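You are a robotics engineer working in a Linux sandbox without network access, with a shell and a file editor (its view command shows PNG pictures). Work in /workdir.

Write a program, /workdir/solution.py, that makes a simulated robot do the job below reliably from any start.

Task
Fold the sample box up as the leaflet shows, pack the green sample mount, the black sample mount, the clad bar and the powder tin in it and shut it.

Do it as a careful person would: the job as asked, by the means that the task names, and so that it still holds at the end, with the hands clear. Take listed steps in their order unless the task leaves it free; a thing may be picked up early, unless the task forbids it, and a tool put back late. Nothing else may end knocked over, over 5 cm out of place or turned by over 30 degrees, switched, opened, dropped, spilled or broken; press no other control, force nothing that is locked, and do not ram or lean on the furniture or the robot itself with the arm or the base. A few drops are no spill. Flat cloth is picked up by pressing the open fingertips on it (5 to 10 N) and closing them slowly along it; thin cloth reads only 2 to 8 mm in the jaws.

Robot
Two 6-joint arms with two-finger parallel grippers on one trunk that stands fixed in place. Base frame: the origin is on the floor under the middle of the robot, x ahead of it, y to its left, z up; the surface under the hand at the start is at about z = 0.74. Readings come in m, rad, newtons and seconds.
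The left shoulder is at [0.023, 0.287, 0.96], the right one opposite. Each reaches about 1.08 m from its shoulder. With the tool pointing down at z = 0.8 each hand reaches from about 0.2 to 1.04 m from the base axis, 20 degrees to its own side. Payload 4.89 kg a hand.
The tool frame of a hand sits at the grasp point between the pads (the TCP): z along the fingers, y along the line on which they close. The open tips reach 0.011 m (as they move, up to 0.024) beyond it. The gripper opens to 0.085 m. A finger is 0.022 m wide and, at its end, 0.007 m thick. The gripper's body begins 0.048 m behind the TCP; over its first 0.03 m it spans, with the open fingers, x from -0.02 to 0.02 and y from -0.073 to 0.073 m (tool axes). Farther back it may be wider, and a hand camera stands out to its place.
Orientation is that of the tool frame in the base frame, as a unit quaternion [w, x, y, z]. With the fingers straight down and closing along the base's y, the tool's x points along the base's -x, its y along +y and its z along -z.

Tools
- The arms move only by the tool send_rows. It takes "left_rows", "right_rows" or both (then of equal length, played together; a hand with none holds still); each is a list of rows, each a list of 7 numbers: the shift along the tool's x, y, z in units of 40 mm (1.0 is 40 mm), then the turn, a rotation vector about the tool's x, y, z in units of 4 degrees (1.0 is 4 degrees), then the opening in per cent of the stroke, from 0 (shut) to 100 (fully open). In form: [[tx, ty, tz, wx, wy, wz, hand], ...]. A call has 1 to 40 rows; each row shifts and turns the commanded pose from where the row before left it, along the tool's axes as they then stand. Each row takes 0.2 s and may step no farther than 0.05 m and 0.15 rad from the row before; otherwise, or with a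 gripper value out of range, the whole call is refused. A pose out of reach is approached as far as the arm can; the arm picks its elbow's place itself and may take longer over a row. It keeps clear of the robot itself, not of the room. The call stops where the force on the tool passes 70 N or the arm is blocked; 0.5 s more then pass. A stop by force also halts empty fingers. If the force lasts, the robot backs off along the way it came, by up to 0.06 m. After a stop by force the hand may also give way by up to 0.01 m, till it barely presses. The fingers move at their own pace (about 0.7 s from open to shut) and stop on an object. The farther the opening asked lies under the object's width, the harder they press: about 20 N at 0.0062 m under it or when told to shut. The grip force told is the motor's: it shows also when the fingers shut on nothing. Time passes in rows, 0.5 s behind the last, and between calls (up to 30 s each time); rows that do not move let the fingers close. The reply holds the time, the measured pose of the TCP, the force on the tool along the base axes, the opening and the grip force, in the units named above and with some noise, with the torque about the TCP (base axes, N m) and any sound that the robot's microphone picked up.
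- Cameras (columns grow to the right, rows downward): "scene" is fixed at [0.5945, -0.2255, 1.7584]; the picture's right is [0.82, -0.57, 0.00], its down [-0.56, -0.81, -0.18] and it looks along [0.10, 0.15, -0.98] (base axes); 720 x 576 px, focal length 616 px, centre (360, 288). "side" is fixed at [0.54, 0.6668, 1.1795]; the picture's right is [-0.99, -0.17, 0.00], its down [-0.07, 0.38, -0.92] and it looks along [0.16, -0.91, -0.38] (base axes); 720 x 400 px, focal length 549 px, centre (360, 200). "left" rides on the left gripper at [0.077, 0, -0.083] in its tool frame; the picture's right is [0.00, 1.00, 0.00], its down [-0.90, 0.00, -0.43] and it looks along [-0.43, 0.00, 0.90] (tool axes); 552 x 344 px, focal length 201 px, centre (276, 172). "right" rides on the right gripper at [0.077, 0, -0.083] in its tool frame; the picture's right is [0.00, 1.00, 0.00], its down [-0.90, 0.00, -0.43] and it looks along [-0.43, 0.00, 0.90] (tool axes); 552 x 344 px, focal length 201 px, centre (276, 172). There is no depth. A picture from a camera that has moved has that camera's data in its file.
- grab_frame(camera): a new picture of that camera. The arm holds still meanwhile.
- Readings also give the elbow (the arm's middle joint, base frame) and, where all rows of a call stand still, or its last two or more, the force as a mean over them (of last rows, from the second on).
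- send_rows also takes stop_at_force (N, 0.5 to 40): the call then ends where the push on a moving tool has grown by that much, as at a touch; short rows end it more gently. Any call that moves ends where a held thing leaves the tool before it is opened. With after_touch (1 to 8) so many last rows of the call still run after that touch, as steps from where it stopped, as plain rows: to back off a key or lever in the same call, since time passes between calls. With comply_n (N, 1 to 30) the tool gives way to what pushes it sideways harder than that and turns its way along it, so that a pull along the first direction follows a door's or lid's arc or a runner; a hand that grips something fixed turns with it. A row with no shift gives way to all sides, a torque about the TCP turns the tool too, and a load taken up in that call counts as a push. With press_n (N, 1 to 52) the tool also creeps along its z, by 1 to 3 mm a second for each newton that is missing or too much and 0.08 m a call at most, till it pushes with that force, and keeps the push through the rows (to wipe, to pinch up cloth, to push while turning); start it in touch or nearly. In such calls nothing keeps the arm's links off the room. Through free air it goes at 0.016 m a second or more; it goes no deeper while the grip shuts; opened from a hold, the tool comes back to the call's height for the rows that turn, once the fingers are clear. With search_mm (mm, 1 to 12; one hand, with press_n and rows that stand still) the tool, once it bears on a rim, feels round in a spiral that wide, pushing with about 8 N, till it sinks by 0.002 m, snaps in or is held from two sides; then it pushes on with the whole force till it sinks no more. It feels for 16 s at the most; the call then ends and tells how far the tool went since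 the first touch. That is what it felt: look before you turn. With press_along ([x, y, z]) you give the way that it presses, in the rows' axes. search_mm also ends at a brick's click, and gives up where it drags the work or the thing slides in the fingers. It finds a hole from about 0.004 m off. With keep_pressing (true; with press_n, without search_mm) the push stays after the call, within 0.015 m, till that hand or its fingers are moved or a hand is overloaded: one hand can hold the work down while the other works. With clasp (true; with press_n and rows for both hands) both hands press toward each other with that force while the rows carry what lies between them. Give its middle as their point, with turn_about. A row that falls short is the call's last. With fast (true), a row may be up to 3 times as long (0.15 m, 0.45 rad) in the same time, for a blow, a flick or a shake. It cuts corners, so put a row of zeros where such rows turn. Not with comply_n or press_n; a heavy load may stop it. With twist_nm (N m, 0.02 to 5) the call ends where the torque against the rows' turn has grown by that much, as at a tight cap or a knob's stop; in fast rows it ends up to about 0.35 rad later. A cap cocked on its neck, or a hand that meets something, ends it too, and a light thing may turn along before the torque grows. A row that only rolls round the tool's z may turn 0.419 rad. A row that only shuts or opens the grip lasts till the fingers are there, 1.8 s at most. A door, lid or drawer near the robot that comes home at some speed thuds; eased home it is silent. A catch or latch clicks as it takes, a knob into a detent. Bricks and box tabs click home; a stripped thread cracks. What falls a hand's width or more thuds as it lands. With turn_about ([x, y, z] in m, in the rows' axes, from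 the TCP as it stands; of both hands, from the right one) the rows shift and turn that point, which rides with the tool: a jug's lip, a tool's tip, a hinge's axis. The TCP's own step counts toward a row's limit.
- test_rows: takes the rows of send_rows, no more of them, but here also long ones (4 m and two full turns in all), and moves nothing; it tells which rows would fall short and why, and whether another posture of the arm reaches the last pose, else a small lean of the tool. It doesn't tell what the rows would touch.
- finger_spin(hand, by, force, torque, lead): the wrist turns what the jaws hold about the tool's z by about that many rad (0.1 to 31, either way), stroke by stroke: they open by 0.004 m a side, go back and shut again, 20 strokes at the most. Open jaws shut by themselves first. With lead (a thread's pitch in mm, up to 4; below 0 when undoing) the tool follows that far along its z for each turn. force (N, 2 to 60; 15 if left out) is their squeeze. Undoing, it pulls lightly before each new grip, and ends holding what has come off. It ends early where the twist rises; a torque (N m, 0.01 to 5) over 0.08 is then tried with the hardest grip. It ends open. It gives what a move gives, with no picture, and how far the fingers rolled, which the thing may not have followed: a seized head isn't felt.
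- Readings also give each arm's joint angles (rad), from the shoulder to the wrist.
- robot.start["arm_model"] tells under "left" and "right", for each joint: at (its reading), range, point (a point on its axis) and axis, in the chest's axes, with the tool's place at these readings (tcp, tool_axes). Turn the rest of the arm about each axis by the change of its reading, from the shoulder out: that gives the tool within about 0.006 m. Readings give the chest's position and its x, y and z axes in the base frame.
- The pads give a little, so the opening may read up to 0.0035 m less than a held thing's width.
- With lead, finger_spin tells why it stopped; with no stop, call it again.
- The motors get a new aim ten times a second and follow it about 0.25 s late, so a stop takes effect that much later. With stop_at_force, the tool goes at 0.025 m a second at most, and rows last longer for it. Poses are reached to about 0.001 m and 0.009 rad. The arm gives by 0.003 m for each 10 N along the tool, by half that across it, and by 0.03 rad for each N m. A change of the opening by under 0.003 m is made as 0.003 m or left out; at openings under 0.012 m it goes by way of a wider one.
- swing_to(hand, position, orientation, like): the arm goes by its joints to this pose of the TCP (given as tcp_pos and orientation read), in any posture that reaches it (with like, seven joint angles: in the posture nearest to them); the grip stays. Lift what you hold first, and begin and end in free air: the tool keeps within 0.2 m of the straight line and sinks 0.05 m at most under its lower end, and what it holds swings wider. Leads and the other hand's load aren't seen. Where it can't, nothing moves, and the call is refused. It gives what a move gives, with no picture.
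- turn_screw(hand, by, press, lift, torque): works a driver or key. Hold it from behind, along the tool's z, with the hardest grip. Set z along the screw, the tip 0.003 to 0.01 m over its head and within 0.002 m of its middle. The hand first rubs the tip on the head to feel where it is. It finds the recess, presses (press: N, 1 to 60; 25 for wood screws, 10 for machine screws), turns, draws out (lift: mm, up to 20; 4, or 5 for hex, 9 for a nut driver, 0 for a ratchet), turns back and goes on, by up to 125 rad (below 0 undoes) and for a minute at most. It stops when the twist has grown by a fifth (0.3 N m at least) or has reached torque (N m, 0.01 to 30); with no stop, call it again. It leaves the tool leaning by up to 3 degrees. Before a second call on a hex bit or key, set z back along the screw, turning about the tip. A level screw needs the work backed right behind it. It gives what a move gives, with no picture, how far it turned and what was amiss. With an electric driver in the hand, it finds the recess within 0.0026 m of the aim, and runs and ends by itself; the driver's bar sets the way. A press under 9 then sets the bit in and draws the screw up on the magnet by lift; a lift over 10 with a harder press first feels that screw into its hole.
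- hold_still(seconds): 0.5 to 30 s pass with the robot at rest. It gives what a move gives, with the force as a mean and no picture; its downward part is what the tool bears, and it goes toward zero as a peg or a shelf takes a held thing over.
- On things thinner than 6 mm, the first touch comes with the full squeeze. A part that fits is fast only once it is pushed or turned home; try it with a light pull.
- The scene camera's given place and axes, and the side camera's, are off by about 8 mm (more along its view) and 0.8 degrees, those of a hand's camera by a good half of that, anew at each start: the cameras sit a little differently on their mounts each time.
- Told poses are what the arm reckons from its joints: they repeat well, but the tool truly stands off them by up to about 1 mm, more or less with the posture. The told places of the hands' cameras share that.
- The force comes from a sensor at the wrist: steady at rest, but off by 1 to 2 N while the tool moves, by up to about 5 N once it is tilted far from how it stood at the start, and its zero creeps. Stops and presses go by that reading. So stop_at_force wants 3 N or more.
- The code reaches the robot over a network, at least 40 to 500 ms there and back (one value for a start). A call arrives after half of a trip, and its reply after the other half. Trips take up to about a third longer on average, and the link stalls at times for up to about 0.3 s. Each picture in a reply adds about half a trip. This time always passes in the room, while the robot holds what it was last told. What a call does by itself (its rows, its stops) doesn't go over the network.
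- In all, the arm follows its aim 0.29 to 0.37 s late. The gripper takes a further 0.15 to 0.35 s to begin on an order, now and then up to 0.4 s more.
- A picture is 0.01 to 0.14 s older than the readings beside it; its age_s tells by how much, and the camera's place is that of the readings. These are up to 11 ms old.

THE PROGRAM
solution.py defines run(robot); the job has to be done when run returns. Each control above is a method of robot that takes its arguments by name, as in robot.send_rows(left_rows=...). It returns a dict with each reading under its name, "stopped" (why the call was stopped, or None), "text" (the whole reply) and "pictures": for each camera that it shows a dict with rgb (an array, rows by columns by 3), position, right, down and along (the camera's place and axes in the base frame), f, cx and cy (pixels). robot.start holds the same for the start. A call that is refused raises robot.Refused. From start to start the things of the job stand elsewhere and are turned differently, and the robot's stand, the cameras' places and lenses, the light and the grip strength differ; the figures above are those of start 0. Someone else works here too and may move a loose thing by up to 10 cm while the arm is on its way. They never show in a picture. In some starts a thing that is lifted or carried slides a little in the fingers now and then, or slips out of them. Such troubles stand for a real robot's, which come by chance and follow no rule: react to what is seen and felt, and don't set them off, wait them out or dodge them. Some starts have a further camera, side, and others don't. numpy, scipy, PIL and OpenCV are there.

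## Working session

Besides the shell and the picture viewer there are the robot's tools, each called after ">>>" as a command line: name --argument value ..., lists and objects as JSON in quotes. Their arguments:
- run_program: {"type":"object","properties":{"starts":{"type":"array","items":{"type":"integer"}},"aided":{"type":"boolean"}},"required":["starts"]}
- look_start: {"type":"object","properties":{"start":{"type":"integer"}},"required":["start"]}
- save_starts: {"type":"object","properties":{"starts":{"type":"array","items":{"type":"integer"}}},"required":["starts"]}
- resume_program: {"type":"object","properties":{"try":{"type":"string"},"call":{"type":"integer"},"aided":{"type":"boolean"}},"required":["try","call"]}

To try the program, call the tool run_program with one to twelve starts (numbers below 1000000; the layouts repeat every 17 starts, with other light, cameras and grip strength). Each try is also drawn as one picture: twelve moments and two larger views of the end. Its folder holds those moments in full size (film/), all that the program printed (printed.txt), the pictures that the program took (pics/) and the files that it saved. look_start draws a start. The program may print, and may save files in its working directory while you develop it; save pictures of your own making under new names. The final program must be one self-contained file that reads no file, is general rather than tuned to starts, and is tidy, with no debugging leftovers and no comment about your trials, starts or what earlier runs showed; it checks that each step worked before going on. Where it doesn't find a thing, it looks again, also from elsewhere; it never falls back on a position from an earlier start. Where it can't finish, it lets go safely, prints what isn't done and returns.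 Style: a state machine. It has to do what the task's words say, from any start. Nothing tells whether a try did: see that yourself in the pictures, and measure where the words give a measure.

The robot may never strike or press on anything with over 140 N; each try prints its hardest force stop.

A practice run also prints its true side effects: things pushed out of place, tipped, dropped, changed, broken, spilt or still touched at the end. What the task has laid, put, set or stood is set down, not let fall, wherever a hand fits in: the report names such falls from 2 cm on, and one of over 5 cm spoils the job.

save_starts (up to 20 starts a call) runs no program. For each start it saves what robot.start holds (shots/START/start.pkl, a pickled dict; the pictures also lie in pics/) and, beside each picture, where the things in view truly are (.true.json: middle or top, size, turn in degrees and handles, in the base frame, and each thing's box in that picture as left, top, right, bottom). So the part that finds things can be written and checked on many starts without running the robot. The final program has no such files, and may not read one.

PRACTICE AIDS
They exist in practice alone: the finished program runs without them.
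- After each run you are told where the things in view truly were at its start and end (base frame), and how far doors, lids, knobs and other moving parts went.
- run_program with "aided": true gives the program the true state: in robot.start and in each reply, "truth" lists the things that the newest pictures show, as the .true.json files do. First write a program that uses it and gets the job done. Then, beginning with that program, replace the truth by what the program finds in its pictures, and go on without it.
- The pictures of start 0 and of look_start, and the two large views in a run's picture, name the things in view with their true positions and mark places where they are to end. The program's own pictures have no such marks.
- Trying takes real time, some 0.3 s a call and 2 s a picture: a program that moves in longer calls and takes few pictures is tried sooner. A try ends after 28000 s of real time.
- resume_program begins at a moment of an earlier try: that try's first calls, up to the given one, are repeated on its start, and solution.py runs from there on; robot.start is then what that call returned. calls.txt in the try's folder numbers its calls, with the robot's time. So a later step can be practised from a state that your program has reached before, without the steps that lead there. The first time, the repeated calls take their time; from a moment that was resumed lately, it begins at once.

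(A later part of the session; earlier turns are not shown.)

View /workdir/dev/o.png

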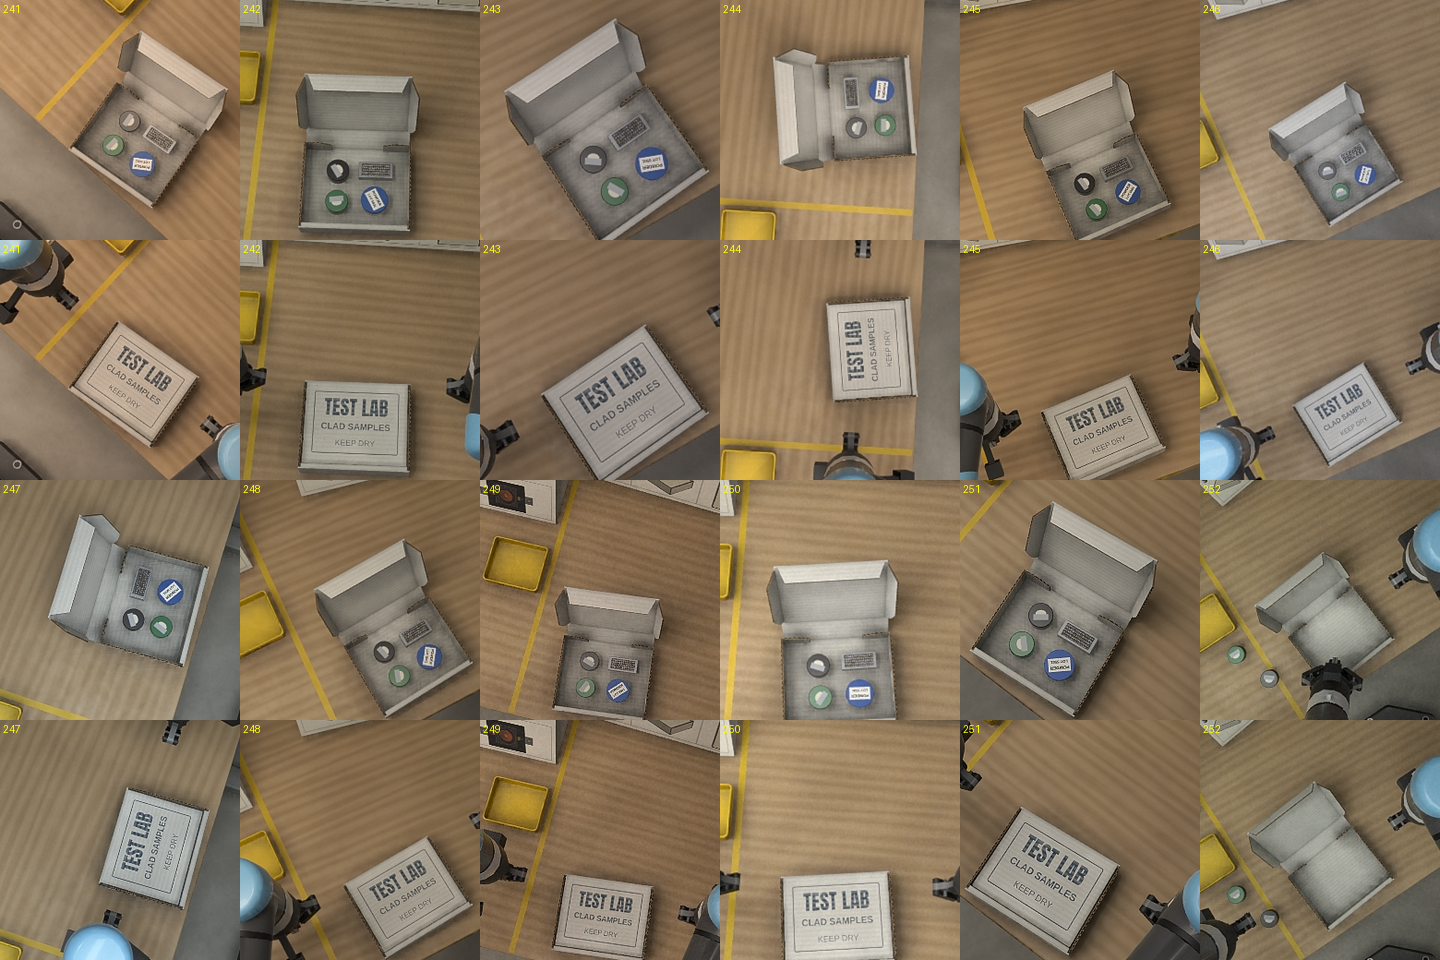

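View /workdir/runs/085_start252/film.png

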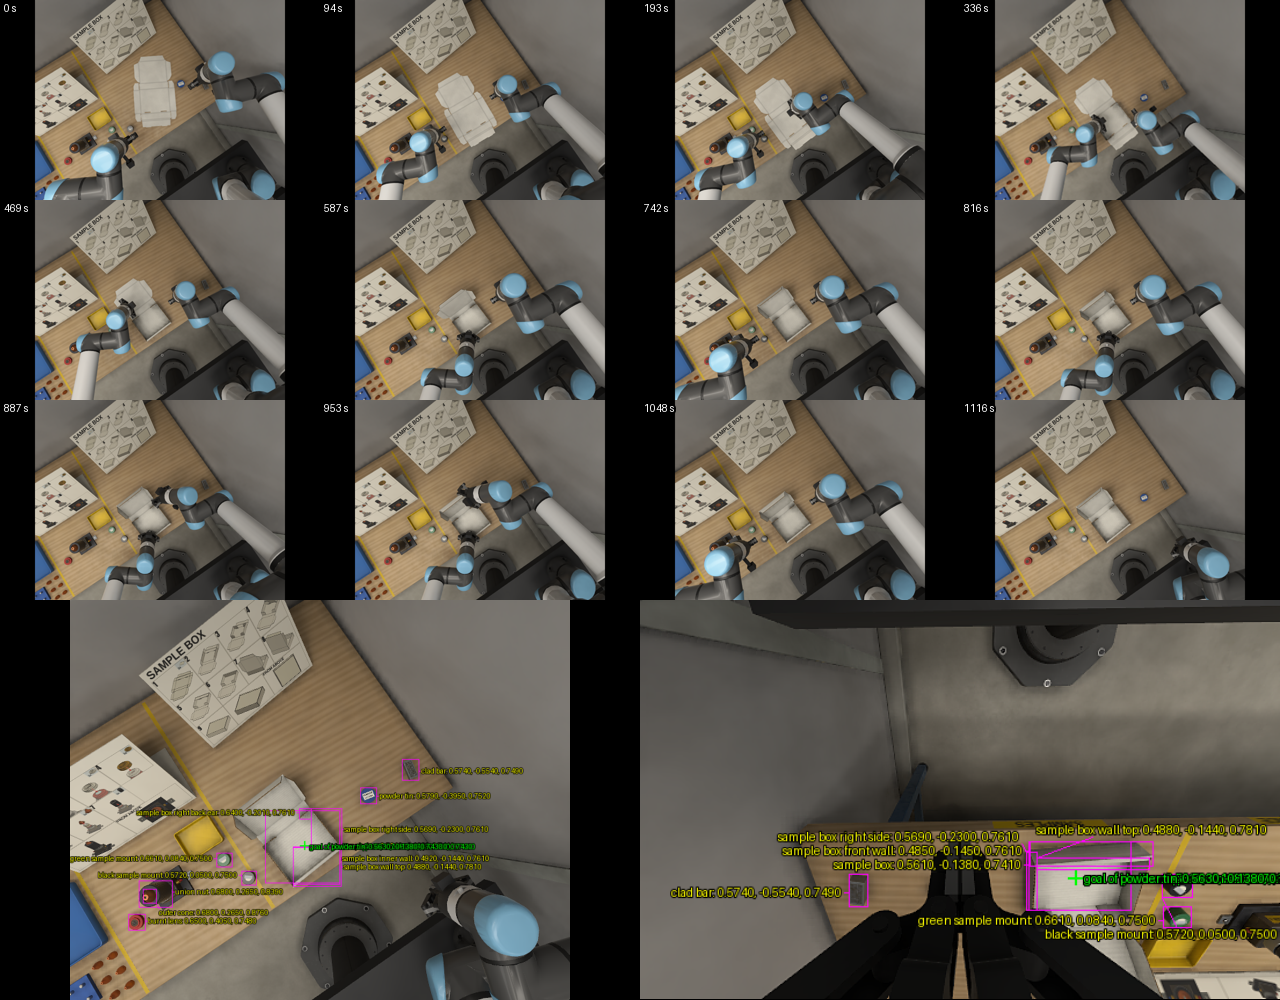

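```bash
cd /workdir && sed -n 318,645p src/50_job.py
```

```text
        return tip_pose(self.box, point, axes, opening, edge)._replace(step=step)

    def headroom(self):
        """A height at which fingertips pass over the box."""
        return max(70.0, folded_rims(self.box, self.folds)[0][:, 2].max() + 20)

    def let_go(self, to_rest=False):
        """Takes both hands off the box, each to its own side."""
        self.holding = None
        height = max(self.headroom(), 175 * to_rest)
        x, y, _ = self.box.to_table(PIVOT)
        aside = {hand: tip_pose(TABLE, (min(x, 680), max(y + 200 * s, self.table.wall + 210), height + 20), down(180))
                 for hand, s in SIDE.items()}
        self.hands.travel(height, **(REST if to_rest else aside))

    def hold(self, hold):
        """Pins the box to the table with one hand's shut fingers."""
        if self.holding == hold:
            return
        self.let_go()
        axes = down(hold.camera, hold.lean, hold.toward)
        self.hands.travel(self.headroom(), **{hold.hand: self.at((hold.x, hold.y, 60), axes)})
        self.look(*HANDS)
        self.hands.move(hold.hand, self.at((hold.x, hold.y, 60), axes))
        self.hands.lower(**{hold.hand: self.at((hold.x, hold.y, 9), axes)})
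        self.hands.press(hold.hand, hold.force)
        self.hands.press(hold.hand, hold.force, self.hands.force(hold.hand) * (0.4, 0.4, 0))
        if self.hands.force(hold.hand)[2] < 0.7 * hold.force or self.hands.tip(hold.hand)[2] > 10:
            raise Trouble("the box is not pinned down")
        self.holding = hold

    def place(self, *next_state):
        """One stroke that slides the box toward its station: with two hands while it is flat."""
        goal = strokes(self.box, self.station(next_state))[0]
        self.let_go()
        if self.is_flat():
            fingers = drag_grips(self.box, goal, self.table, self.hands.arms)
        else:
            fingers = {"left": (vec(20, 0, 0), down(120, 15))}
        self.hands.travel(self.headroom(), **{
            hand: self.at(point + 60 * Z, axes) for hand, (point, axes) in fingers.items()})
        self.look(*fingers)
        self.hands.move_both({hand: [self.at(point + z * Z, axes) for z in (60, 40)]
                              for hand, (point, axes) in fingers.items()})
        self.hands.lower(**{hand: self.at(point + 11 * Z, axes) for hand, (point, axes) in fingers.items()})
        for hand in fingers:
            if not self.hands.feel(hand, -15 * Z):
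                raise Trouble("no card under the finger")
        way = between(self.box, goal, 16)
        self.hands.move_both({hand: [carried(raised(self.hands.aim[hand], -5), self.box, place)._replace(step=8)
                                     for place in [self.box] + way] for hand in fingers})
        self.box_moved(way[12])
        self.hands.move_both({hand: slow(4, raised(self.hands.aim[hand], 16)) for hand in fingers})
        self.let_go()
        self.box_moved(self.box_in(self.view("scene")).place)
        self.look(*HANDS)

    # ------------------------------------------------------------ folding

    def hover(self, hand, pose):
        """Brings the hand over its work and looks at the box from there."""
        self.hands.travel(self.headroom(), **{hand: pose})
        before = self.box
        self.look(*HANDS)
        if np.linalg.norm(self.box.origin - before.origin) > 12 or abs(wrap(self.box.yaw - before.yaw)) > 8:
            raise Trouble("the box has moved")
        self.hands.take_aim(hand, loaded=False)

    def feel_edge(self, hand, edge, way, expected):
        """Feels inward for a cut edge of the card; tells how far outside `expected` it lies."""
        off = 6.0
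        for _ in range(3):
            touched = self.hands.feel(hand, -(off + 6) * self.box.axes @ way)
            off = (self.box.from_table(self.hands.tip(hand, edge)) - expected) @ way
            if off < 2.5:
                break
        if touched and abs(off) < 3.5:
            return off
        raise Trouble("the card's edge is not where it was seen")

    def crease(self, name):
        """Lifts a panel by its edge, gets under it, and bends it over far enough to stay up."""
        crease, hands = CREASES[name], self.hands
        hand, length, way = crease.hand, crease.length, PANELS[name].way
        hinge, axes, grip, before = PANELS[name].hinge * (1, 1, 0), down(bearing(way)), length - 7, self.folds[name]

        def at(out, z, step):
            return self.at(hinge + way * out + Z * z, axes, 0, BACK_EDGE, step)

        def arc(angles, radius, step):
            return [at(radius * cos(a) + 1.3 * sin(a), 1.5 + radius * sin(a) - 1.3 * cos(a), step) for a in angles]

        self.hold(crease.hold)
        self.hover(hand, at(length + 6, 60, 40))
        self.expect({name: crease.rest, **{ear: -19.0 for ear in PANELS if PANELS[ear].parent == name}})
        hands.move(hand, at(length + 6, 40, 20))
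        hands.lower(**{hand: at(length + 6, 6, 5)})
        if not hands.feel(hand, -15 * Z) or hands.tip(hand)[2] > 2.8:
            raise Trouble("no bare table beside the " + name)
        hinge[2] = hands.tip(hand)[2]
        hands.move(hand, at(length + 6, 4, 5))
        hands.take_aim(hand, loaded=False)
        hands.move(hand, at(length + 6, 1.1 if before < 12 else 0.3, 3))
        if before < 12:
            hinge += way * self.feel_edge(hand, BACK_EDGE, way, hinge + way * length)
            hands.move(hand, at(length, 0.3, 3), at(grip, 0.2, 3), *arc((8, 16, 24, 32, 40), grip, 3),
                       at(length + 4, 0.6 * length, 10), at(length + 4, 5, 10), at(length + 3, 0.3, 4))
        bend = min(crease.bend + 8 * (self.visits["crease", name] - 1) * (before > crease.rest / 2), 172)
        hands.move(hand, at(grip + 2, 0.3, 3), *arc((10, 20, 30, *np.linspace(45, min(bend, 90), 4)), grip, 3))
        if hands.tip(hand)[2] < grip - 7:
            raise Trouble("the finger is caught under the " + name)
        if bend < 110:
            hands.wait(7)
            hands.move(hand, at(length + 2, grip, 8), at(length + 2, 60, 20))
        else:
            height = 1.5 + length * sin(bend) - 1.5 * cos(bend)
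            hands.move(hand, *arc([110], grip, 5), *arc([125], grip + 1, 5), *arc([138], grip + 3, 5),
                       at(-length - 1, height + 1, 3), at(-length - 1, height - 2, 3))
            hands.wait(3)
            hands.shift(hand, Z * np.clip(1.3 * (hinge[2] + height - hands.tip(hand)[2]), -5, 5))
            hands.wait(4)
            hands.move(hand, at(6 - length, length + 8, 8), at(6 - length, 65, 20))
        self.hover(hand, at(length - 10, 70, 40))

    def turn_ears(self, hand):
        """Swings the two ears of one side in across the box, then sets the side upright again."""
        s, hands = SIDE[hand], self.hands
        axes, side, before = down(90 * s), hand + " side", dict(self.folds)

        def at(end, angle, gap=0.0, z=20.0, step=10.0):
            along, across = vec(end * cos(angle), -s * sin(angle), 0), vec(end * sin(angle), s * cos(angle), 0)
            off = CARD / 2 + gap + 7 * abs(across[0]) + 11 * abs(across[1])
            return self.at(vec(73 * end, 91.5 * s, z) + 33 * along + off * across, axes, step=step)

        self.hold(HOLD_FLOOR[OTHER[hand]])
        self.hover(hand, self.at((0, 120 * s, 70), axes))
        self.expect(dict.fromkeys([side, *ears(hand)], 90.0))
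        for ear, end in zip(ears(hand), (1, -1)):
            if before[ear] < 68:
                start = np.clip(before[ear] - 26, -60, -35) if before[ear] < 40 else before[ear] - 30
                hands.move(hand, at(end, start, 12, 65, 40))
                hands.lower(**{hand: at(end, start, 12)})
                hands.move(hand, *[at(end, angle) for angle in np.linspace(start + 5, 157, 14)])
                hands.wait(5)
                hands.move(hand, *[at(end, angle, step=15) for angle in (130, 100, 70)], at(end, 70, z=65, step=20))
        hands.move(hand, *[self.at((0, y * s, z), axes, 0, BACK_EDGE, step) for y, z, step in (
            (107.5, 65, 40), (107.5, 30, 15), (89.3, 31.5, 4), (107.5, 30, 10), (107.5, 65, 20))])
        self.hover(hand, self.at((0, 110 * s, 80), axes))
        if min(self.folds[name] for name in [side, *ears(hand)]) >= 68:
            self.done.add(hand)

    def roll_front(self):
        """Lifts the front strip, which overhangs the table, and rolls it over the ears."""
        hands, axes, hinge = self.hands, down(180), vec(-76.5, 0, 0)

        def at(x, z, step):
            return self.at(hinge + vec(x + 76.5, 0, z), axes, 0, BACK_EDGE, step)

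        self.hold(HOLD_FLOOR["left"])
        self.hover("right", at(-166, 70, 40))
        flat = self.folds["front wall"] < 8
        self.expect(ROLLED)
        hands.move("right", at(-166, 30, 20))
        hands.lower(right=at(-166, -6, 5))
        if flat:
            hinge -= X * self.feel_edge("right", BACK_EDGE, -X, hinge - 83 * X)
        lift = [at(-76.5 - 79 * cos(a), 79 * sin(a) - max(6, 1 + a / 10), 3.5) for a in range(0, 101, 10)]
        roll = [at(x, z, 5) for x, z in ((-52, 65), (-42, 59), (-34, 53), (-30, 46), (-28, 40), (-28, 34),
                                         (-28, 28), (-30, 22), (-32, 17), (-32, 11))]
        hands.move("right", *lift, *roll)
        hands.wait(5)
        hands.move("right", at(-24, 45, 10), at(-50, 70, 10), at(-100, 90, 10))
        self.hover("right", at(-100, 100, 40))

    def straddle(self, front, back, step=4.0, y=0.0):
        """The right hand across a fold, its two fingertips at these x and z."""
        span, (x, z) = vec(*back) - front, (vec(*back) + front) / 2
        return self.at((x, y, z), down(-90, bearing(span), 180), np.linalg.norm(span), step=step)

    def swing_inner_wall(self):
        """Pinches the inner wall toward the front wall, lifting it until its tabs scrape past the floor."""
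        hands, at = self.hands, self.straddle

        def follow(*tips):
            for outer, inner in tips:
                hands.move("right", at(outer, inner))

        hands.move("right", at((-125, 80), (-70, 112), 40), at((-112, 28), (-57, 64), 15))
        follow(((-95, 28), (-44, 66)), ((-78, 28), (-36, 64)), ((-78, 28), (-50, 59)), ((-78, 28), (-49, 46)),
               ((-78, 28), (-47, 37)))
        for _ in range(4):
            follow(((-79, 27), (-46, 29)), ((-79, 20), (-50, 21)), ((-79, 16), (-55, 16)), ((-78, 14), (-60, 14)))
            hands.move("right", *[at((-73.1, 14), (-73, 14))] * 5)
            for _ in range(9):
                if hands.opening("right") < 10.5:
                    return
                hands.shift("right", 1.5 * Z)
            hands.grip("right", 30)
        raise Trouble("the inner wall does not come round")

    def lock_front(self):
        """Folds the inner wall down and pushes its tabs into the floor's slots until both click."""
        hands, at = self.hands, self.straddle
        self.hold(HOLD_FLOOR["left"])
        self.hover("right", at((-125, 80), (-70, 112), 40))
        if self.folds["front wall"] > 75:
            hands.move("right", at((-88, 70), (-58, 70), 40))
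        else:
            hands.clicks = 0
            self.expect(ROLLED)
            self.swing_inner_wall()
            hands.grip("right", 30)
        self.expect(LOCKED)
        hands.move("right", at((-88, 13), (-58, 13), 10))
        hands.take_aim("right", loaded=False)
        hands.move("right", *[at((-73.1, 13), (-73, 13))] * 6)
        while hands.clicks < 2 and hands.force("right")[2] < 34 and hands.aim["right"].point[2] > 18:
            hands.shift("right", -1.5 * Z)
        hands.grip("right", 30)
        hands.move("right", at((-88, 70), (-58, 70), 15))
        hands.move("right", *[self.at((-72, 0, 70), down(-90))] * 3, self.at((-72, 0, 48), down(-90), step=10))
        hands.press("right", 25)
        hands.move("right", self.at((-72, 0, 70), down(-90), step=10))
        if hands.clicks >= 2:
            self.expect({"front wall": LOCKED["front wall"]})
        self.hover("right", self.at((-40, -20, 90), down(-90)))
        if self.folds["front wall"] > 78 and (hands.clicks >= 2 or self.visits["lock_front",] >= 4):
            self.done.add("lock")

    def bend(self, name):
        """Pinches a panel of the lid and leads the back wall, the lid and that panel through their stages."""
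        hands, (hand, panel, point, come, stages) = self.hands, BENDS[name]
        hinges = ("back wall", "lid", panel)

        def at(angles, opening=0.0, off=0.0, step=8.0):
            axes, shift = panel_frames(self.box, {**self.folds, **dict(zip(hinges, angles))})[panel]
            along, across = -heading(come), -SIDE[hand] * Z
            tool = axes @ np.stack([np.cross(across, along), across, along], 1)
            tcp = vec(*point, CARD / 2) - along * (off + tip_length(opening))
            return Pose(shift + axes @ tcp, tool, opening, step)

        def found():
            back, lid, angle = (self.folds[hinge] for hinge in hinges)
            return vec(back, lid, max(angle, stages[0][2]) if name == "back wall" else angle)

        self.hold(HOLD_FRONT[OTHER[hand]])
        self.hover(hand, at(found(), 42, 48, 40))
        angles = found()
        self.expect(dict(zip(hinges, stages[-1])))
        hands.move(hand, at(angles, 42, 35, 20), at(angles, 42, 7), at(angles, 20, 2), at(angles))
        hands.grip(hand, 0)
        if not 1.2 < hands.opening(hand) < 6:
            raise Trouble(f"the {panel} is not between the fingers")
        for *stage, seconds in stages:
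            if hands.move(hand, *map(at, np.linspace(angles, stage, 9)[1:]), holding=True):
                raise Trouble(f"the {panel} slipped from the fingers")
            if seconds:
                hands.wait(seconds)
            angles = stage
        hands.move(hand, *[at(angles, 36, 3)] * 4)
        hands.move(hand, at(angles, 36, 48, 12))
        self.done.add(name)
        self.let_go()
        self.look(*HANDS)

    # ------------------------------------------------------------ moving the items

    def ground(self, place):
        """The height at which an item stands there: on the card or on the table."""
        lying = [outline for outline in folded_outlines(self.box, self.folds) if outline[:, 2].max() < 8]
        return CARD * any(inside(outline, place.origin) for outline in lying)

    def surroundings(self, name):
        return Surroundings(self.hands.arms, self.table, self.clutter, self.box, self.folds, self.others(name))

    def parking_spot(self, name):
        """The nearest spot of bare table that is out of the way and easy for a hand to get at."""
        (front, wall, line), item = self.table, self.items[name]
        spots = table_spots(8, (front + 45, min(front + 450, 860)), (wall + 185, min(line, 150) + 120))
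        room = np.min([self.room_needed().distance(spots) - item.shape.length / 2 + 35,
                       self.clutter.distance(spots) - 15,
                       *[np.linalg.norm(spots - other.origin, axis=1) - 35 for other in self.others(name)]], 0)
        far = np.linalg.norm(spots - item.origin, axis=1)
        return spots[np.argmin(far + 30 * np.maximum(50 - room, 0))]

    def pick_out(self, name):
        """Looks the table over for an item. A hand's camera tells from close by how a fallen one lies."""
        self.overview()
        if name in self.items and name in self.fallen and not self.packed(name):
            place = self.items[name].place
            poses = [tip_pose(TABLE, place.origin + (30, 0, z), down(180)) for z in (110, 150, 190)]
            choice = self.surroundings(name).choose([
                ((hand, pose), hand, [pose], pose.point[2] / 10 - SIDE[hand] * np.sign(place.y - self.box.y))
                for hand in HANDS for pose in poses], least=15)
            if choice:
                hand, pose = choice
                self.hands.travel(175, **{hand: pose})
                if self.look_for_items(self.view(hand), [name], spots_round(place, 30, 3)):
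                    self.faint.add(name)
                self.hands.travel(175, **{hand: REST[hand]})
        return name in self.items

    def park(self, name):
        if self.pick_out(name):
            self.dislodge(name, self.set_aside, self.draw_out)

    def dislodge(self, name, *means):
        """Moves an item by the first of the means for which there is room."""
        if not any(move(name) for move in means):
            self.doubt(name)
            del self.items[name]
            raise Trouble("no way to get at the " + name)

    def set_aside(self, name):
        """Sets an item down where it is out of the way, if the fingers fit round it."""
        (shape, place), spot = self.items[name], self.parking_spot(name)
        goal = Place(spot[0], spot[1], place.yaw)
        grasp = self.surroundings(name).choose([
            (grasp, grasp.hand, grasp_poses(grasp, place) + grasp_poses(grasp, goal),
             grasp_cost(grasp, place, self.box)) for grasp in grasps(shape, (0, 12, -12, 24, -24, 34, -34))])
        if grasp:
            self.carry(name, grasp, [goal])
        return grasp is not None

    def draw_out(self, name):
        """Draws an item into the open with shut fingertips pressed on its top. One that stands high tips over.

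        Each new try presses harder and farther back, which brings down an item that leans on a wall.
```

```bash
cd /workdir && cat dev/build.py && cat dev/off.py && cat dev/sh.sh && ls dev && ls runs/085_start252/pics | tail -80
```

```text
# build.py [final] | [stop=STATE] [from=runs/xxx:CALL]
import sys,glob,base64,zlib,pickle,re
A=dict(a.split('=',1) if '=' in a else (a,1) for a in sys.argv[1:])
s=''.join(open(f).read().rstrip('\n')+'\n\n' for f in sorted(glob.glob('/workdir/src/*.py'))).rstrip('\n')+'\n'
if 'final' not in A:
    st='';c0=0;first={}
    if 'from' in A:
        r,c0=A['from'].split(':'); st=base64.b64encode(zlib.compress(open(f'/workdir/runs/{r}/state_{c0}.pkl','rb').read())).decode()
        m=pickle.load(open('/workdir/shots/0/start.pkl','rb'))
    s+=f"\nSTOP={A.get('stop','')!r}\nCALL0={c0}\nSTATE={st!r}\nCHEAT={'cheat' in A}\n"+open('/workdir/dev/hook.py').read()
if 'patch' in A: exec(open('/workdir/dev/'+A['patch']).read())
open('/workdir/solution.py','w').write(s); compile(s,'solution.py','exec')
exec(open('/workdir/dev/v.py').read())
def job(run,n):
    d=state(run,n); J=Job.__new__(Job); st=d.pop('start'); J.T=d.pop('T'); d.pop('aim'); J.__dict__.update(d)
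    J.hands=Hands.__new__(Hands); J.hands.arms={h:Arm(st,h) for h in HANDS}; return J
def outline(im,v,item,k,col,x0=0,y0=0):
    for lv in (0,1):
        for p in v.pixels(item.points(0,[lv])): cv2.circle(im,tuple(np.round(((p-(x0,y0)+0.5)*k-0.5)*8).astype(int)),10,col,-1,cv2.LINE_AA,3)
def crop(v,pt,items=(),r=45,k=5):
    x,y=v.pixels(pt).round().astype(int); x0,y0=np.clip(x-r,0,v.rgb.shape[1]-2*r),np.clip(y-r,0,v.rgb.shape[0]-2*r)
    im=cv2.resize(v.rgb[y0:y0+2*r,x0:x0+2*r].astype(np.uint8)[:,:,::-1],None,fx=k,fy=k,interpolation=cv2.INTER_CUBIC)
    for it,col in zip(items,((0,0,255),(0,255,0),(255,0,0))): outline(im,v,it,k,col,x0,y0)
    return im
grep -E "^(==|!!|   (items|carry|draw))|stopped in|Traceback|Error" /workdir/runs/$1*/log.txt -h | sed 's/ true .*//; s/sample mount//g; s/the force on the tool.*//' | cut -c1-230
a.txt
b.txt
base0.py
build.py
c26.pkl
dry.py
final_v1.py
final_v10.py
final_v9.py
hook.py
kin.py
lg.sh
lib.py
mk.sh
mont.py
montage66.py
o.png
off.py
p_ajar.py
p_caught.py
p_drop.py
p_drop2.py
rect.py
sh.sh
sub.py
t1.py
t10.py
t11.py
t12.py
t13.py
t14.py
t15.py
t16.py
t17.py
t18.py
t19.py
t2.py
t20.py
t21.py
t22.py
t23.py
t24.py
t25.py
t26.py
t27.py
t28.py
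t29.py
t3.py
t30.py
t31.py
t32.py
t33.py
t34.py
t35.py
t36.py
t37.py
t38.py
t39.py
t4.py
t40.py
t41.py
t42.py
t5.py
t6.py
t7.py
t8.py
t9.py
util.py
v.py
427_scene.json
427_scene.png
437_left.json
437_left.png
438_right.json
438_right.png
439_scene.json
439_scene.png
442_left.json
442_left.png
443_right.json
443_right.png
444_scene.json
444_scene.png
450_left.json
450_left.png
451_right.json
451_right.png
452_scene.json
452_scene.png
465_left.json
465_left.png
466_right.json
466_right.png
467_scene.json
467_scene.png
470_left.json
470_left.png
471_right.json
471_right.png
472_scene.json
472_scene.png
478_left.json
478_left.png
479_right.json
479_right.png
480_scene.json
480_scene.png
490_left.json
490_left.png
491_right.json
491_right.png
492_scene.json
492_scene.png
495_left.json
495_left.png
496_right.json
496_right.png
497_scene.json
497_scene.png
503_left.json
503_left.png
504_right.json
504_right.png
505_scene.json
505_scene.png
517_left.json
517_left.png
518_right.json
518_right.png
519_scene.json
519_scene.png
523_left.json
523_left.png
524_right.json
524_right.png
525_scene.json
525_scene.png
531_left.json
531_left.png
532_right.json
532_right.png
533_scene.json
533_scene.png
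542_left.json
542_left.png
543_right.json
543_right.png
544_scene.json
544_scene.png
```

```bash
cd /workdir && cat src/10_head.py src/20_box.py && sed -n 1,300p src/30_vision.py
```

```text
"""Folds the sample box, packs the two mounts, the clad bar and the powder tin, and shuts it.

Lengths are in mm and angles in degrees. "Table" coordinates are those of the robot's base, with
z = 0 on the table top. "Box" coordinates have their origin under the middle of the box's floor,
x toward the lid and y to the left of that.
"""
import re
from collections import Counter, namedtuple
from functools import cached_property
from itertools import product

import cv2
import numpy as np
from scipy.spatial.transform import Rotation

TABLE_TOP = np.array([0.0, 0.0, 740.0])
X, Y, Z = np.eye(3)


# ---------------------------------------------------------------- geometry

def vec(*values):
    return np.array(values, float)


def unit(v):
    return np.asarray(v, float) / np.linalg.norm(v, axis=-1, keepdims=True)


def sin(angle):
    return np.sin(np.radians(angle))


def cos(angle):
    return np.cos(np.radians(angle))


def wrap(angle):
    return (angle + 180.0) % 360.0 - 180.0


def ramp(values, low, high):
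    return np.clip((values - low) / (high - low), 0, 1)


def heading(angle):
    return vec(cos(angle), sin(angle), 0)


def bearing(v):
    return float(np.degrees(np.arctan2(v[1], v[0])))


def turn(axis, angle):
    x, y, z = unit(axis)
    k = np.array([[0, -z, y], [z, 0, -x], [-y, x, 0]])
    return np.eye(3) + sin(angle) * k + (1 - cos(angle)) * k @ k


def from_base(point):
    return np.asarray(point, float) * 1000.0 - TABLE_TOP


def inside(outline, points):
    """Which of the points lie within the polygon."""
    x, y = points[..., 0, None], points[..., 1, None]
    (x0, y0), (x1, y1) = outline[:, :2].T, np.roll(outline[:, :2], -1, 0).T
    crossing = ((y0 > y) != (y1 > y)) & (x < x0 + (y - y0) * (x1 - x0) / (y1 - y0 + 1e-9))
    return crossing.sum(-1) % 2 == 1


class Place(namedtuple("Place", "x y yaw")):
    """Where something stands on the table."""

    @property
    def origin(self):
        return vec(self.x, self.y, 0)

    @property
    def axes(self):
        return turn(Z, self.yaw)

    def to_table(self, points):
        return np.asarray(points, float) @ self.axes.T + self.origin

    def from_table(self, points):
        return (np.asarray(points, float) - self.origin) @ self.axes


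# ---------------------------------------------------------------- the box

CARD = 3.0
Panel = namedtuple("Panel", "parent hinge way outline")


def mirrored(half):
    return half + [(x, -y) for x, y in reversed(half)]


def box_panels():
    """The panels of the flat blank, each with its hinge and the way it runs from there."""
    table = {
        "floor": (None, (0, 0), (1, 0), mirrored([(-77.5, 92.5), (77.5, 92.5)])),
        "front wall": ("floor", (-76.5, 0), (-1, 0), mirrored([(-116.5, 93), (-75.5, 93)])),
        "wall top": ("front wall", (-115.5, 0), (-1, 0), mirrored([(-123.5, 89), (-114.5, 89)])),
        "inner wall": ("wall top", (-122.5, 0), (-1, 0), mirrored(
            [(-159.5, 33), (-162.5, 35), (-162.5, 66), (-159.5, 68), (-159.5, 86.5), (-121.5, 89)])),
        "back wall": ("floor", (76.5, 0), (1, 0), mirrored([(75.5, 92), (116.5, 92)])),
        "lid": ("back wall", (115.5, 0), (1, 0), mirrored([(114.5, 88), (259.7, 88)])),
        "flap": ("lid", (258.5, 0), (1, 0), mirrored([(257.5, 84.6), (290.3, 69.5)])),
    }
    wing = [(120.5, 86), (127.7, 99.7), (139.8, 110.2), (155.5, 118.3), (241, 118.3), (253.6, 86)]
    for side, s in (("left", 1), ("right", -1)):
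        table[side + " side"] = ("floor", (0, 91.5 * s), (0, s), [
            (-74, 90.5 * s), (-74, 131 * s), (74, 131 * s), (74, 90.5 * s)])
        table[side + " wing"] = ("lid", (195, 87 * s), (0, s), [(x, y * s) for x, y in wing])
        for end, e, length in (("front", -1, 50.5), ("back", 1, 47.3)):
            ear = [(72, 95), (72, 129), (73 + 0.6 * length, 129), (73 + length, 119), (73 + length, 95)]
            table[f"{side} {end} ear"] = (
                side + " side", (73 * e, 110 * s), (e, 0), [(x * e, y * s) for x, y in ear])
    return {name: Panel(parent, vec(*hinge, CARD / 2), vec(*way, 0),
                        np.array([(x, y, CARD / 2) for x, y in outline]))
            for name, (parent, hinge, way, outline) in table.items()}


PANELS = box_panels()
SLOTS = [np.array([(-72, 32 * s), (-72, 69 * s), (-67.5, 69 * s), (-67.5, 32 * s)]) for s in (1, -1)]
FLAT = dict.fromkeys(PANELS, 0.0)


def panel_frames(place, folds):
    """For each panel the rotation and shift that take it from the flat blank to the table."""
    frames = {"floor": (place.axes, place.origin)}
    for name, panel in PANELS.items():
        if panel.parent:
            axes, shift = frames[panel.parent]
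            fold = turn(np.cross(panel.way, Z), folds[name])
            frames[name] = (axes @ fold, shift + axes @ (panel.hinge - fold @ panel.hinge))
    return frames


def on_blank(points):
    return np.any([inside(panel.outline, points) for panel in PANELS.values()], 0)


def rim_points(spacing=4.0):
    """Points along the rims of the panels: panel, point, way along, way out, if at a slot, if cut."""
    rims = [(name, panel.outline[:, :2], 1) for name, panel in PANELS.items()]
    rims += [("floor", slot, -1) for slot in SLOTS]
    found = []
    for name, outline, sense in rims:
        for a, b in zip(outline, np.roll(outline, -1, 0)):
            length = np.linalg.norm(b - a)
            along = vec(*(b - a) / length, 0)
            out = np.cross(along, Z)
            if inside(outline, (a + b) / 2 + 0.3 * out[:2]) == (sense > 0):
                out = -out
            for s in np.arange(3.0 + (length - 6) % spacing / 2, length - 2.9, spacing):
                found.append((name, vec(*a, CARD / 2) + along * s, along, out, sense < 0))
    names, points, along, out, slot = map(np.array, zip(*found))
    return names, points, along, out, slot, slot | ~on_blank(points + 0.3 * out)


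RIM_PANEL, RIM_POINT, RIM_ALONG, RIM_OUT, RIM_SLOT, RIM_CUT = rim_points()
RIM_INDEX = np.array([list(PANELS).index(name) for name in RIM_PANEL])


def folded_rims(place, folds):
    """The rim points on the table, and the axes of the panel that each belongs to."""
    frames = panel_frames(place, folds)
    axes = np.array([frames[name][0] for name in PANELS])[RIM_INDEX]
    shifts = np.array([frames[name][1] for name in PANELS])[RIM_INDEX]
    return np.einsum("nij,nj->ni", axes, RIM_POINT) + shifts, axes


def card_between(place, folds, eye, points):
    """How white the card looks that hides each point from the eye; 0 where none does.

    Card is the whiter the more it faces up toward the light.
    """
    nearest, white = np.ones(len(points)), np.zeros(len(points))
    for name, (axes, shift) in panel_frames(place, folds).items():
        a, b = (eye - shift) @ axes, (points - shift) @ axes
        side = np.sign(a[2] - CARD / 2)
        s = ((1 + side) * CARD / 2 - a[2]) / (b[:, 2] - a[2] + 1e-9)
        hit = (s > 0) & (s < nearest)
        hit[hit] = inside(PANELS[name].outline, a + s[hit, None] * (b[hit] - a))
        nearest[hit], white[hit] = s[hit], whiteness(side * axes[2, 2])
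    return white


def whiteness(upward):
    return 0.2 + 0.8 * ramp(upward, 0.1, 0.7)

# ---------------------------------------------------------------- pictures

class View:
    """A picture with its camera. `error` is how the camera sits off its told place and axes."""

    def __init__(self, camera, picture, error, blockers=()):
        self.camera = camera
        self.rgb = np.asarray(picture["rgb"], np.float32)
        self.focal = picture["f"]
        self.centre = vec(picture["cx"], picture["cy"]) - 0.5
        self.told_eye = from_base(picture["position"])
        self.told_axes = Rotation.from_matrix(
            np.stack([picture["right"], picture["down"], picture["along"]], 1)).as_matrix()
        self.correct(error)
        self.covered = self.cover(blockers)
        self.wood = self.wood_colour()
        self.shades = (self.rgb / self.wood @ [[-0.5, 0.5, -0.3], [-0.5, 0.5, -0.3], [1, -1, 0]]).astype(np.float32)

    def wood_colour(self):
        colours = cv2.GaussianBlur(self.rgb, (0, 0), 1.0)[::3, ::3].reshape(-1, 3) + 1
        red, green, blue = colours.T
        warmth = np.log(red / blue)
        likely = (warmth > 0.15) & (warmth < 1.3) & (green > 0.6 * red) & (green < 1.1 * red) & (red > 50)
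        likely &= green ** 2 < 1.35 * red * blue
        if likely.sum() < 100:
            return vec(170, 130, 90)
        return np.median(colours[likely & (warmth > np.percentile(warmth[likely], 90) - 0.2)], 0)

    def cover(self, balls):
        """1 where one of the robot's balls is in the picture."""
        rows, columns = np.mgrid[:self.rgb.shape[0]:4, :self.rgb.shape[1]:4] + 1.5
        rays = unit(self.rays(np.stack([columns, rows], -1)))
        covered = np.zeros(rows.shape, np.float32)
        for *middle, radius in balls:
            offset = middle - self.eye
            if offset @ offset > radius ** 2:
                covered[rays @ offset > np.sqrt(offset @ offset - radius ** 2)] = 1
        return cv2.resize(covered, self.rgb.shape[1::-1])

    def rays(self, pixels):
        flat = (pixels - self.centre) / self.focal
        return np.concatenate([flat, np.ones_like(flat[..., :1])], -1) @ self.axes.T

    def correct(self, error):
        self.eye = self.told_eye + self.told_axes @ error[:3]
        self.axes = self.told_axes @ Rotation.from_rotvec(np.radians(error[3:6])).as_matrix()

    def pixels(self, points):
        local = (points - self.eye) @ self.axes
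        return self.centre + self.focal * local[..., :2] / np.maximum(local[..., 2:], 1.0)

    def shows(self, points, margin=3):
        """Which points lie in the picture and are not behind the robot."""
        pixels = self.pixels(points)
        seen = ((pixels > margin) & (pixels < vec(*self.rgb.shape[1::-1]) - 1 - margin)).all(-1)
        return seen & (self.sample(self.covered, pixels) < 0.5)

    @staticmethod
    def sample(image, pixels):
        count = pixels.size // 2
        grid = np.zeros((count // 1024 + 1, 1024, 2), np.float32)
        grid.reshape(-1, 2)[:count] = pixels.reshape(-1, 2)
        values = cv2.remap(image, grid, None, cv2.INTER_LINEAR, borderMode=cv2.BORDER_REPLICATE)
        return values.reshape(-1, *image.shape[2:])[:count].reshape(pixels.shape[:-1] + image.shape[2:])

    def at(self, image, points):
        return self.sample(image, self.pixels(points))

    @cached_property
    def colours(self):
        """How much each pixel is of each colour, from 0 to 1, judged against the wood."""
        soft = cv2.GaussianBlur(self.rgb, (0, 0), 0.7)
        red, green, blue = np.log((soft + 3) / (self.wood + 3)).astype(np.float32).transpose(2, 0, 1)
        cool = ramp(blue - red, 0.1, 0.3)
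        dark = 1 - ramp(np.exp(green), 0.36, 0.54)
        found = {"blue": ramp(blue - red, 0.55, 0.8) * ramp(blue - green, 0.32, 0.46),
                 "green": ramp(2 * green - red - blue, -0.03, 0.06) * ramp(green - red, 0.17, 0.25),
                 "yellow": ramp(green - blue, 0.25, 0.45) * ramp(red - blue, 0.25, 0.45)}
        found["grey"] = np.maximum(cool, dark) * (1 - found["blue"]) * (1 - found["green"])
        found["wood"] = (1 - ramp(np.abs(blue - red), 0.15, 0.35)) * (1 - found["green"]) * (1 - dark)
        found["light"], found["tint"] = np.exp(green), blue - red
        return found

    def drops(self, kinds, pixels, normals, offsets):
        """How steeply each kind of shade falls at these offsets along the normals."""
        along = normals[:, ::-1] * (1, -1)
        line = pixels[:, None] + normals[:, None] * offsets[None, :, None]
        falls = sum(self.sample(self.shades, line - 0.9 * normals[:, None] + s * along[:, None])
                    - self.sample(self.shades, line + 0.9 * normals[:, None] + s * along[:, None])
                    for s in (-1.2, 0, 1.2)) / 3
        return falls[np.arange(len(kinds)), :, kinds]


WHITE_ENDS, WHITE_BEGINS, DARK_ENDS = range(3)
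Edges = namedtuple("Edges", "view index face kind pixel normal")


def expected_edges(view, place, folds):
    """The edges that the card's rims should make in the view. A cut shows as a dark band."""
    middles, axes = folded_rims(place, folds)
    sight = view.eye - middles
    distance = np.linalg.norm(sight, axis=1)
    facing = np.einsum("ni,ni->n", axes[:, :, 2], sight) / distance
    along, out = (np.einsum("nij,nj->ni", axes, way) for way in (RIM_ALONG, RIM_OUT))
    band = RIM_CUT & (CARD * np.einsum("ni,ni->n", out, sight) / distance ** 2 * view.focal > 1.6)
    own = whiteness(np.sign(facing) * axes[:, 2, 2])
    parts = []
    for face in (np.sign(facing) * CARD / 2, -np.sign(facing) * CARD / 2):
        points = middles + axes[:, :, 2] * face[:, None]
        pixels = view.pixels(points)
        tangents = view.pixels(points + along) - pixels + 1e-9
        normals = unit(tangents)[:, ::-1] * (1, -1) * np.maximum(view.focal / distance, 1)[:, None]
        outward = out - axes[:, :, 2] * (np.sign(facing) * band)[:, None] * 5
        normals *= np.sign(np.einsum("ni,ni->n", normals, view.pixels(points + outward / 5) - pixels))[:, None]
        beyond = card_between(place, folds, view.eye, view.eye + view.rays(pixels + 2.5 * normals) * 3000.0)
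        if not parts:
            step = own - np.where(band | RIM_SLOT, 0, beyond)
            kind = np.where(step > 0, WHITE_ENDS, WHITE_BEGINS)
            keep = (np.abs(facing) > 0.12) & ((step > 0.45) | (step < -0.45) & RIM_CUT)
        else:
            kind = np.where(beyond > 0.6, WHITE_BEGINS, DARK_ENDS)
            keep = band & (middles[:, 2] > 10)
        keep &= view.shows(points) & (np.linalg.norm(tangents, axis=1) * distance > 0.35 * view.focal)
        keep[keep] = card_between(place, folds, view.eye, (points + (points - middles + out) / 5)[keep]) == 0
        parts.append([np.flatnonzero(keep), face[keep], kind[keep], pixels[keep], normals[keep]])
    return Edges(view, *map(np.concatenate, zip(*parts)))


def find_edges(expected, reach):
    """Of the expected edges those that the picture shows nearby, each where it is."""
    view, index, face, kind, pixels, normals = expected
    offsets = np.arange(-reach - 0.5, reach + 0.6, 0.5)
    drop = view.drops(kind, pixels, normals, offsets)
    best = 1 + np.argmax((drop * (1 - 0.4 * (offsets / reach) ** 2))[:, 1:-1], 1)
    a, b, c = (drop[np.arange(len(best)), best + k] for k in (-1, 0, 1))
    shift = offsets[best] + 0.25 * np.clip((c - a) / np.maximum(2 * b - a - c, 1e-6), -2, 2)
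    found = pixels + normals * shift[:, None]
    return Edges(view, *(values[b > 0.08] for values in (index, face, kind, found, normals)))


def edge_misses(edges, place, folds):
    """By how many pixels (close up: mm) the modelled rims miss the edges found."""
    points, axes = folded_rims(place, folds)
    return np.concatenate([
        np.einsum("ni,ni->n", e.normal / (e.normal ** 2).sum(1)[:, None], e.pixel - e.view.pixels(
            points[e.index] + axes[e.index, :, 2] * e.face[:, None])) for e in edges])


def settle(misses, values, prior, spread, scale, robust=True):
    """Robust least squares under a Gaussian prior: the values, and how well each is known."""
    for _ in range(4):
        base = misses(values)
        slopes = np.stack([(misses(values + 0.02 * e) - base) / 0.02 for e in np.eye(len(values))], 1)
        weights = 1 / (1 + robust * (base / scale) ** 2) ** 2 / scale ** 2
        normal = (slopes.T * weights) @ slopes + np.diag(1 / spread ** 2)
        values = values - np.linalg.solve(
            normal, (slopes.T * weights) @ base + (values - prior) / spread ** 2)
    return values, np.sqrt(np.diag(np.linalg.inv(normal)))


Fit = namedtuple("Fit", "place folds match doubt")


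def fit_box(views, place, folds, loose=(), reaches=(8, 4, 2.5)):
    """Fits the box's place and its loose folds to the views. `match` is the share of rim found."""
    def unpack(values):
        return Place(*values[:3]), {**folds, **dict(zip(loose, values[3:]))}

    values = prior = vec(*place, *[folds[name] for name in loose])
    spread = vec(30, 30, 10, *[4.0] * len(loose))
    for reach in reaches:
        expected = [expected_edges(view, *unpack(values)) for view in views]
        edges = [find_edges(e, reach) for e in expected]
        values, doubt = settle(lambda v: edge_misses(edges, *unpack(v)), values, prior, spread,
                               reach / 3)
    hits = np.abs(edge_misses(edges, *unpack(values))) < 1.3
    return Fit(*unpack(values), hits.sum() / max(60, sum(len(e.index) for e in expected)), doubt[:3].max())


def calibrate(views, places):
    """From views of the flat blank: its place, how each camera sits off, and whether all that is sound.

    The blank is first found in each view by itself. The cameras' errors are then what makes
    these findings agree, given that the arms tell their poses a little off, too.
    """
    cameras = sorted({view.camera for view in views})
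    spreads = {camera: vec(8, 8, 16, 0.8, 0.8, 0.8) if camera == "scene" else vec(3, 3, 5, 0.5, 0.5, 0.5)
               for camera in cameras}
    seen_from, matches = [], []
    for view, place in zip(views, places):
        def misses(error):
            view.correct(error)
            return edge_misses([edges], place, FLAT)

        error = np.zeros(6)
        for reach in (12, 8, 5, 2.5):
            view.correct(error)
            expected = expected_edges(view, place, FLAT)
            edges = find_edges(expected, reach)
            error, _ = settle(misses, error, np.zeros(6), 3 * spreads[view.camera], reach / 3)
        matches.append((np.abs(misses(error)) < 1.0).sum() / max(60, len(expected.index)))
        seen_from.append((place.from_table(view.eye), place.axes.T @ view.axes))

    def disagreement(values):
        out = []
        for view, (eye, axes) in zip(views, seen_from):
            view.correct(values[3:].reshape(-1, 6)[cameras.index(view.camera)])
            box = Place(*values[:3])
            tilt = view.axes @ (box.axes @ axes).T
            shift = box.origin - view.eye + tilt @ box.axes @ eye
            out += [shift / 0.6, np.degrees(Rotation.from_matrix(tilt).as_rotvec()) / 0.2]
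        return np.concatenate(out)

    prior = vec(*places[0], *np.zeros(6 * len(cameras)))
    spread = np.concatenate([(30, 30, 10)] + [spreads[camera] for camera in cameras])
    values, _ = settle(disagreement, prior, prior, spread, 1.0, robust=False)
    sound = min(matches) > 0.6 and np.abs(disagreement(values)).max() < 4 \
        and np.abs((values - prior) / spread).max() < 4.5
    return Place(*values[:3]), dict(zip(cameras, values[3:].reshape(-1, 6))), sound


def table_grid(step, z, x, y):
    xs, ys = np.arange(*x, step, dtype=float), np.arange(*y, step, dtype=float)
    return np.stack(np.broadcast_arrays(xs[:, None], ys[None], z), -1)


def table_spots(step, x, y):
    return table_grid(step, 0, x, y).reshape(-1, 3)


def spots_round(middle, reach, step):
    return table_spots(step, *[(c - reach, c + reach + step / 2) for c in middle[:2]])


def folded_outlines(place, folds):
    return [PANELS[name].outline @ axes.T + shift
            for name, (axes, shift) in panel_frames(place, folds).items()]


def fill(shape, outlines):
    mask = np.zeros(shape, np.uint8)
    for outline in outlines:
        cv2.fillPoly(mask, [np.round(outline * 8).astype(np.int32)], 1, shift=3)
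    return mask


def search_box(view, folds, near=None, within=150, yaws=None):
    """Looks for the box's white shape on the table, all over or near a known place."""
    step, half = 4.0, 330.0
    if near is None:
        grid = table_grid(step, CARD, (300 - half, 1100 + half), (-650 - half, 350 + half))
    else:
        grid = table_grid(step, CARD, *[(c - within - half, c + within + half) for c in near[:2]])
    white = (2 * view.at(view.colours["grey"] * ramp(view.colours["light"], 0.5, 0.8), grid) - 1) \
        * view.shows(grid)
    best, found = 0.3, None
    for yaw in np.arange(0, 360, 3.0) if yaws is None else yaws:
        place = Place(*(near or (0, 0))[:2], yaw)
        outlines = [view.eye + (o - view.eye) * ((view.eye[2] - CARD) / (view.eye[2] - o[:, 2:]))
                    for o in folded_outlines(place, folds)]
        shape = fill((int(2 * half / step),) * 2, [((o - place.origin + half) / step)[:, 1::-1] for o in outlines])
        ring = np.ones((7, 7), np.uint8)
        inner, outer = shape - cv2.erode(shape, ring), cv2.dilate(shape, ring) - shape
        pattern = inner / inner.sum() / 3 + shape / shape.sum() / 6 - outer / outer.sum() / 2
        scores = cv2.matchTemplate(white.astype(np.float32), pattern.astype(np.float32), cv2.TM_CCORR)
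        if scores.max() > best:
            best = scores.max()
            x, y, _ = grid[np.unravel_index(scores.argmax(), scores.shape)] + half
            found = Place(x, y, wrap(yaw))
    return found


def scan_fold(views, place, folds, name):
    """The angle of one fold at which the modelled rims meet the most edges and miss the fewest."""
    def score(angle):
        total, trial = 0.0, {**folds, name: angle}
        for view in views:
            expected = expected_edges(view, place, trial)
            misses = edge_misses([find_edges(expected, 3)], place, trial)
            total += (1 - ramp(np.abs(misses), 1, 3)).sum() - 0.4 * len(expected.index)
        return total - 0.02 * abs(angle - folds[name])

    step = 3 if name in ("back wall", "lid") else 5
    low, high = -45 if name.endswith("ear") else -2, 105 if name == "flap" else 96
    return float(max(np.arange(low + (folds[name] - low) % step, high, step), key=score))


def best(fits):
    return max(fits, key=lambda fit: fit.match)


def fit_folds(views, place, folds, loose):
    """Fits the box with its loose folds where a scan finds them or, if that is clearly better, as given."""
    given, scanned = fit_box(views, place, folds, loose), dict(folds)
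    if given.match > 0.5:
        place = given.place
    for name in loose:
        scanned[name] = scan_fold(views, place, scanned, name)
    found = fit_box(views, place, scanned, loose) if loose else given
```

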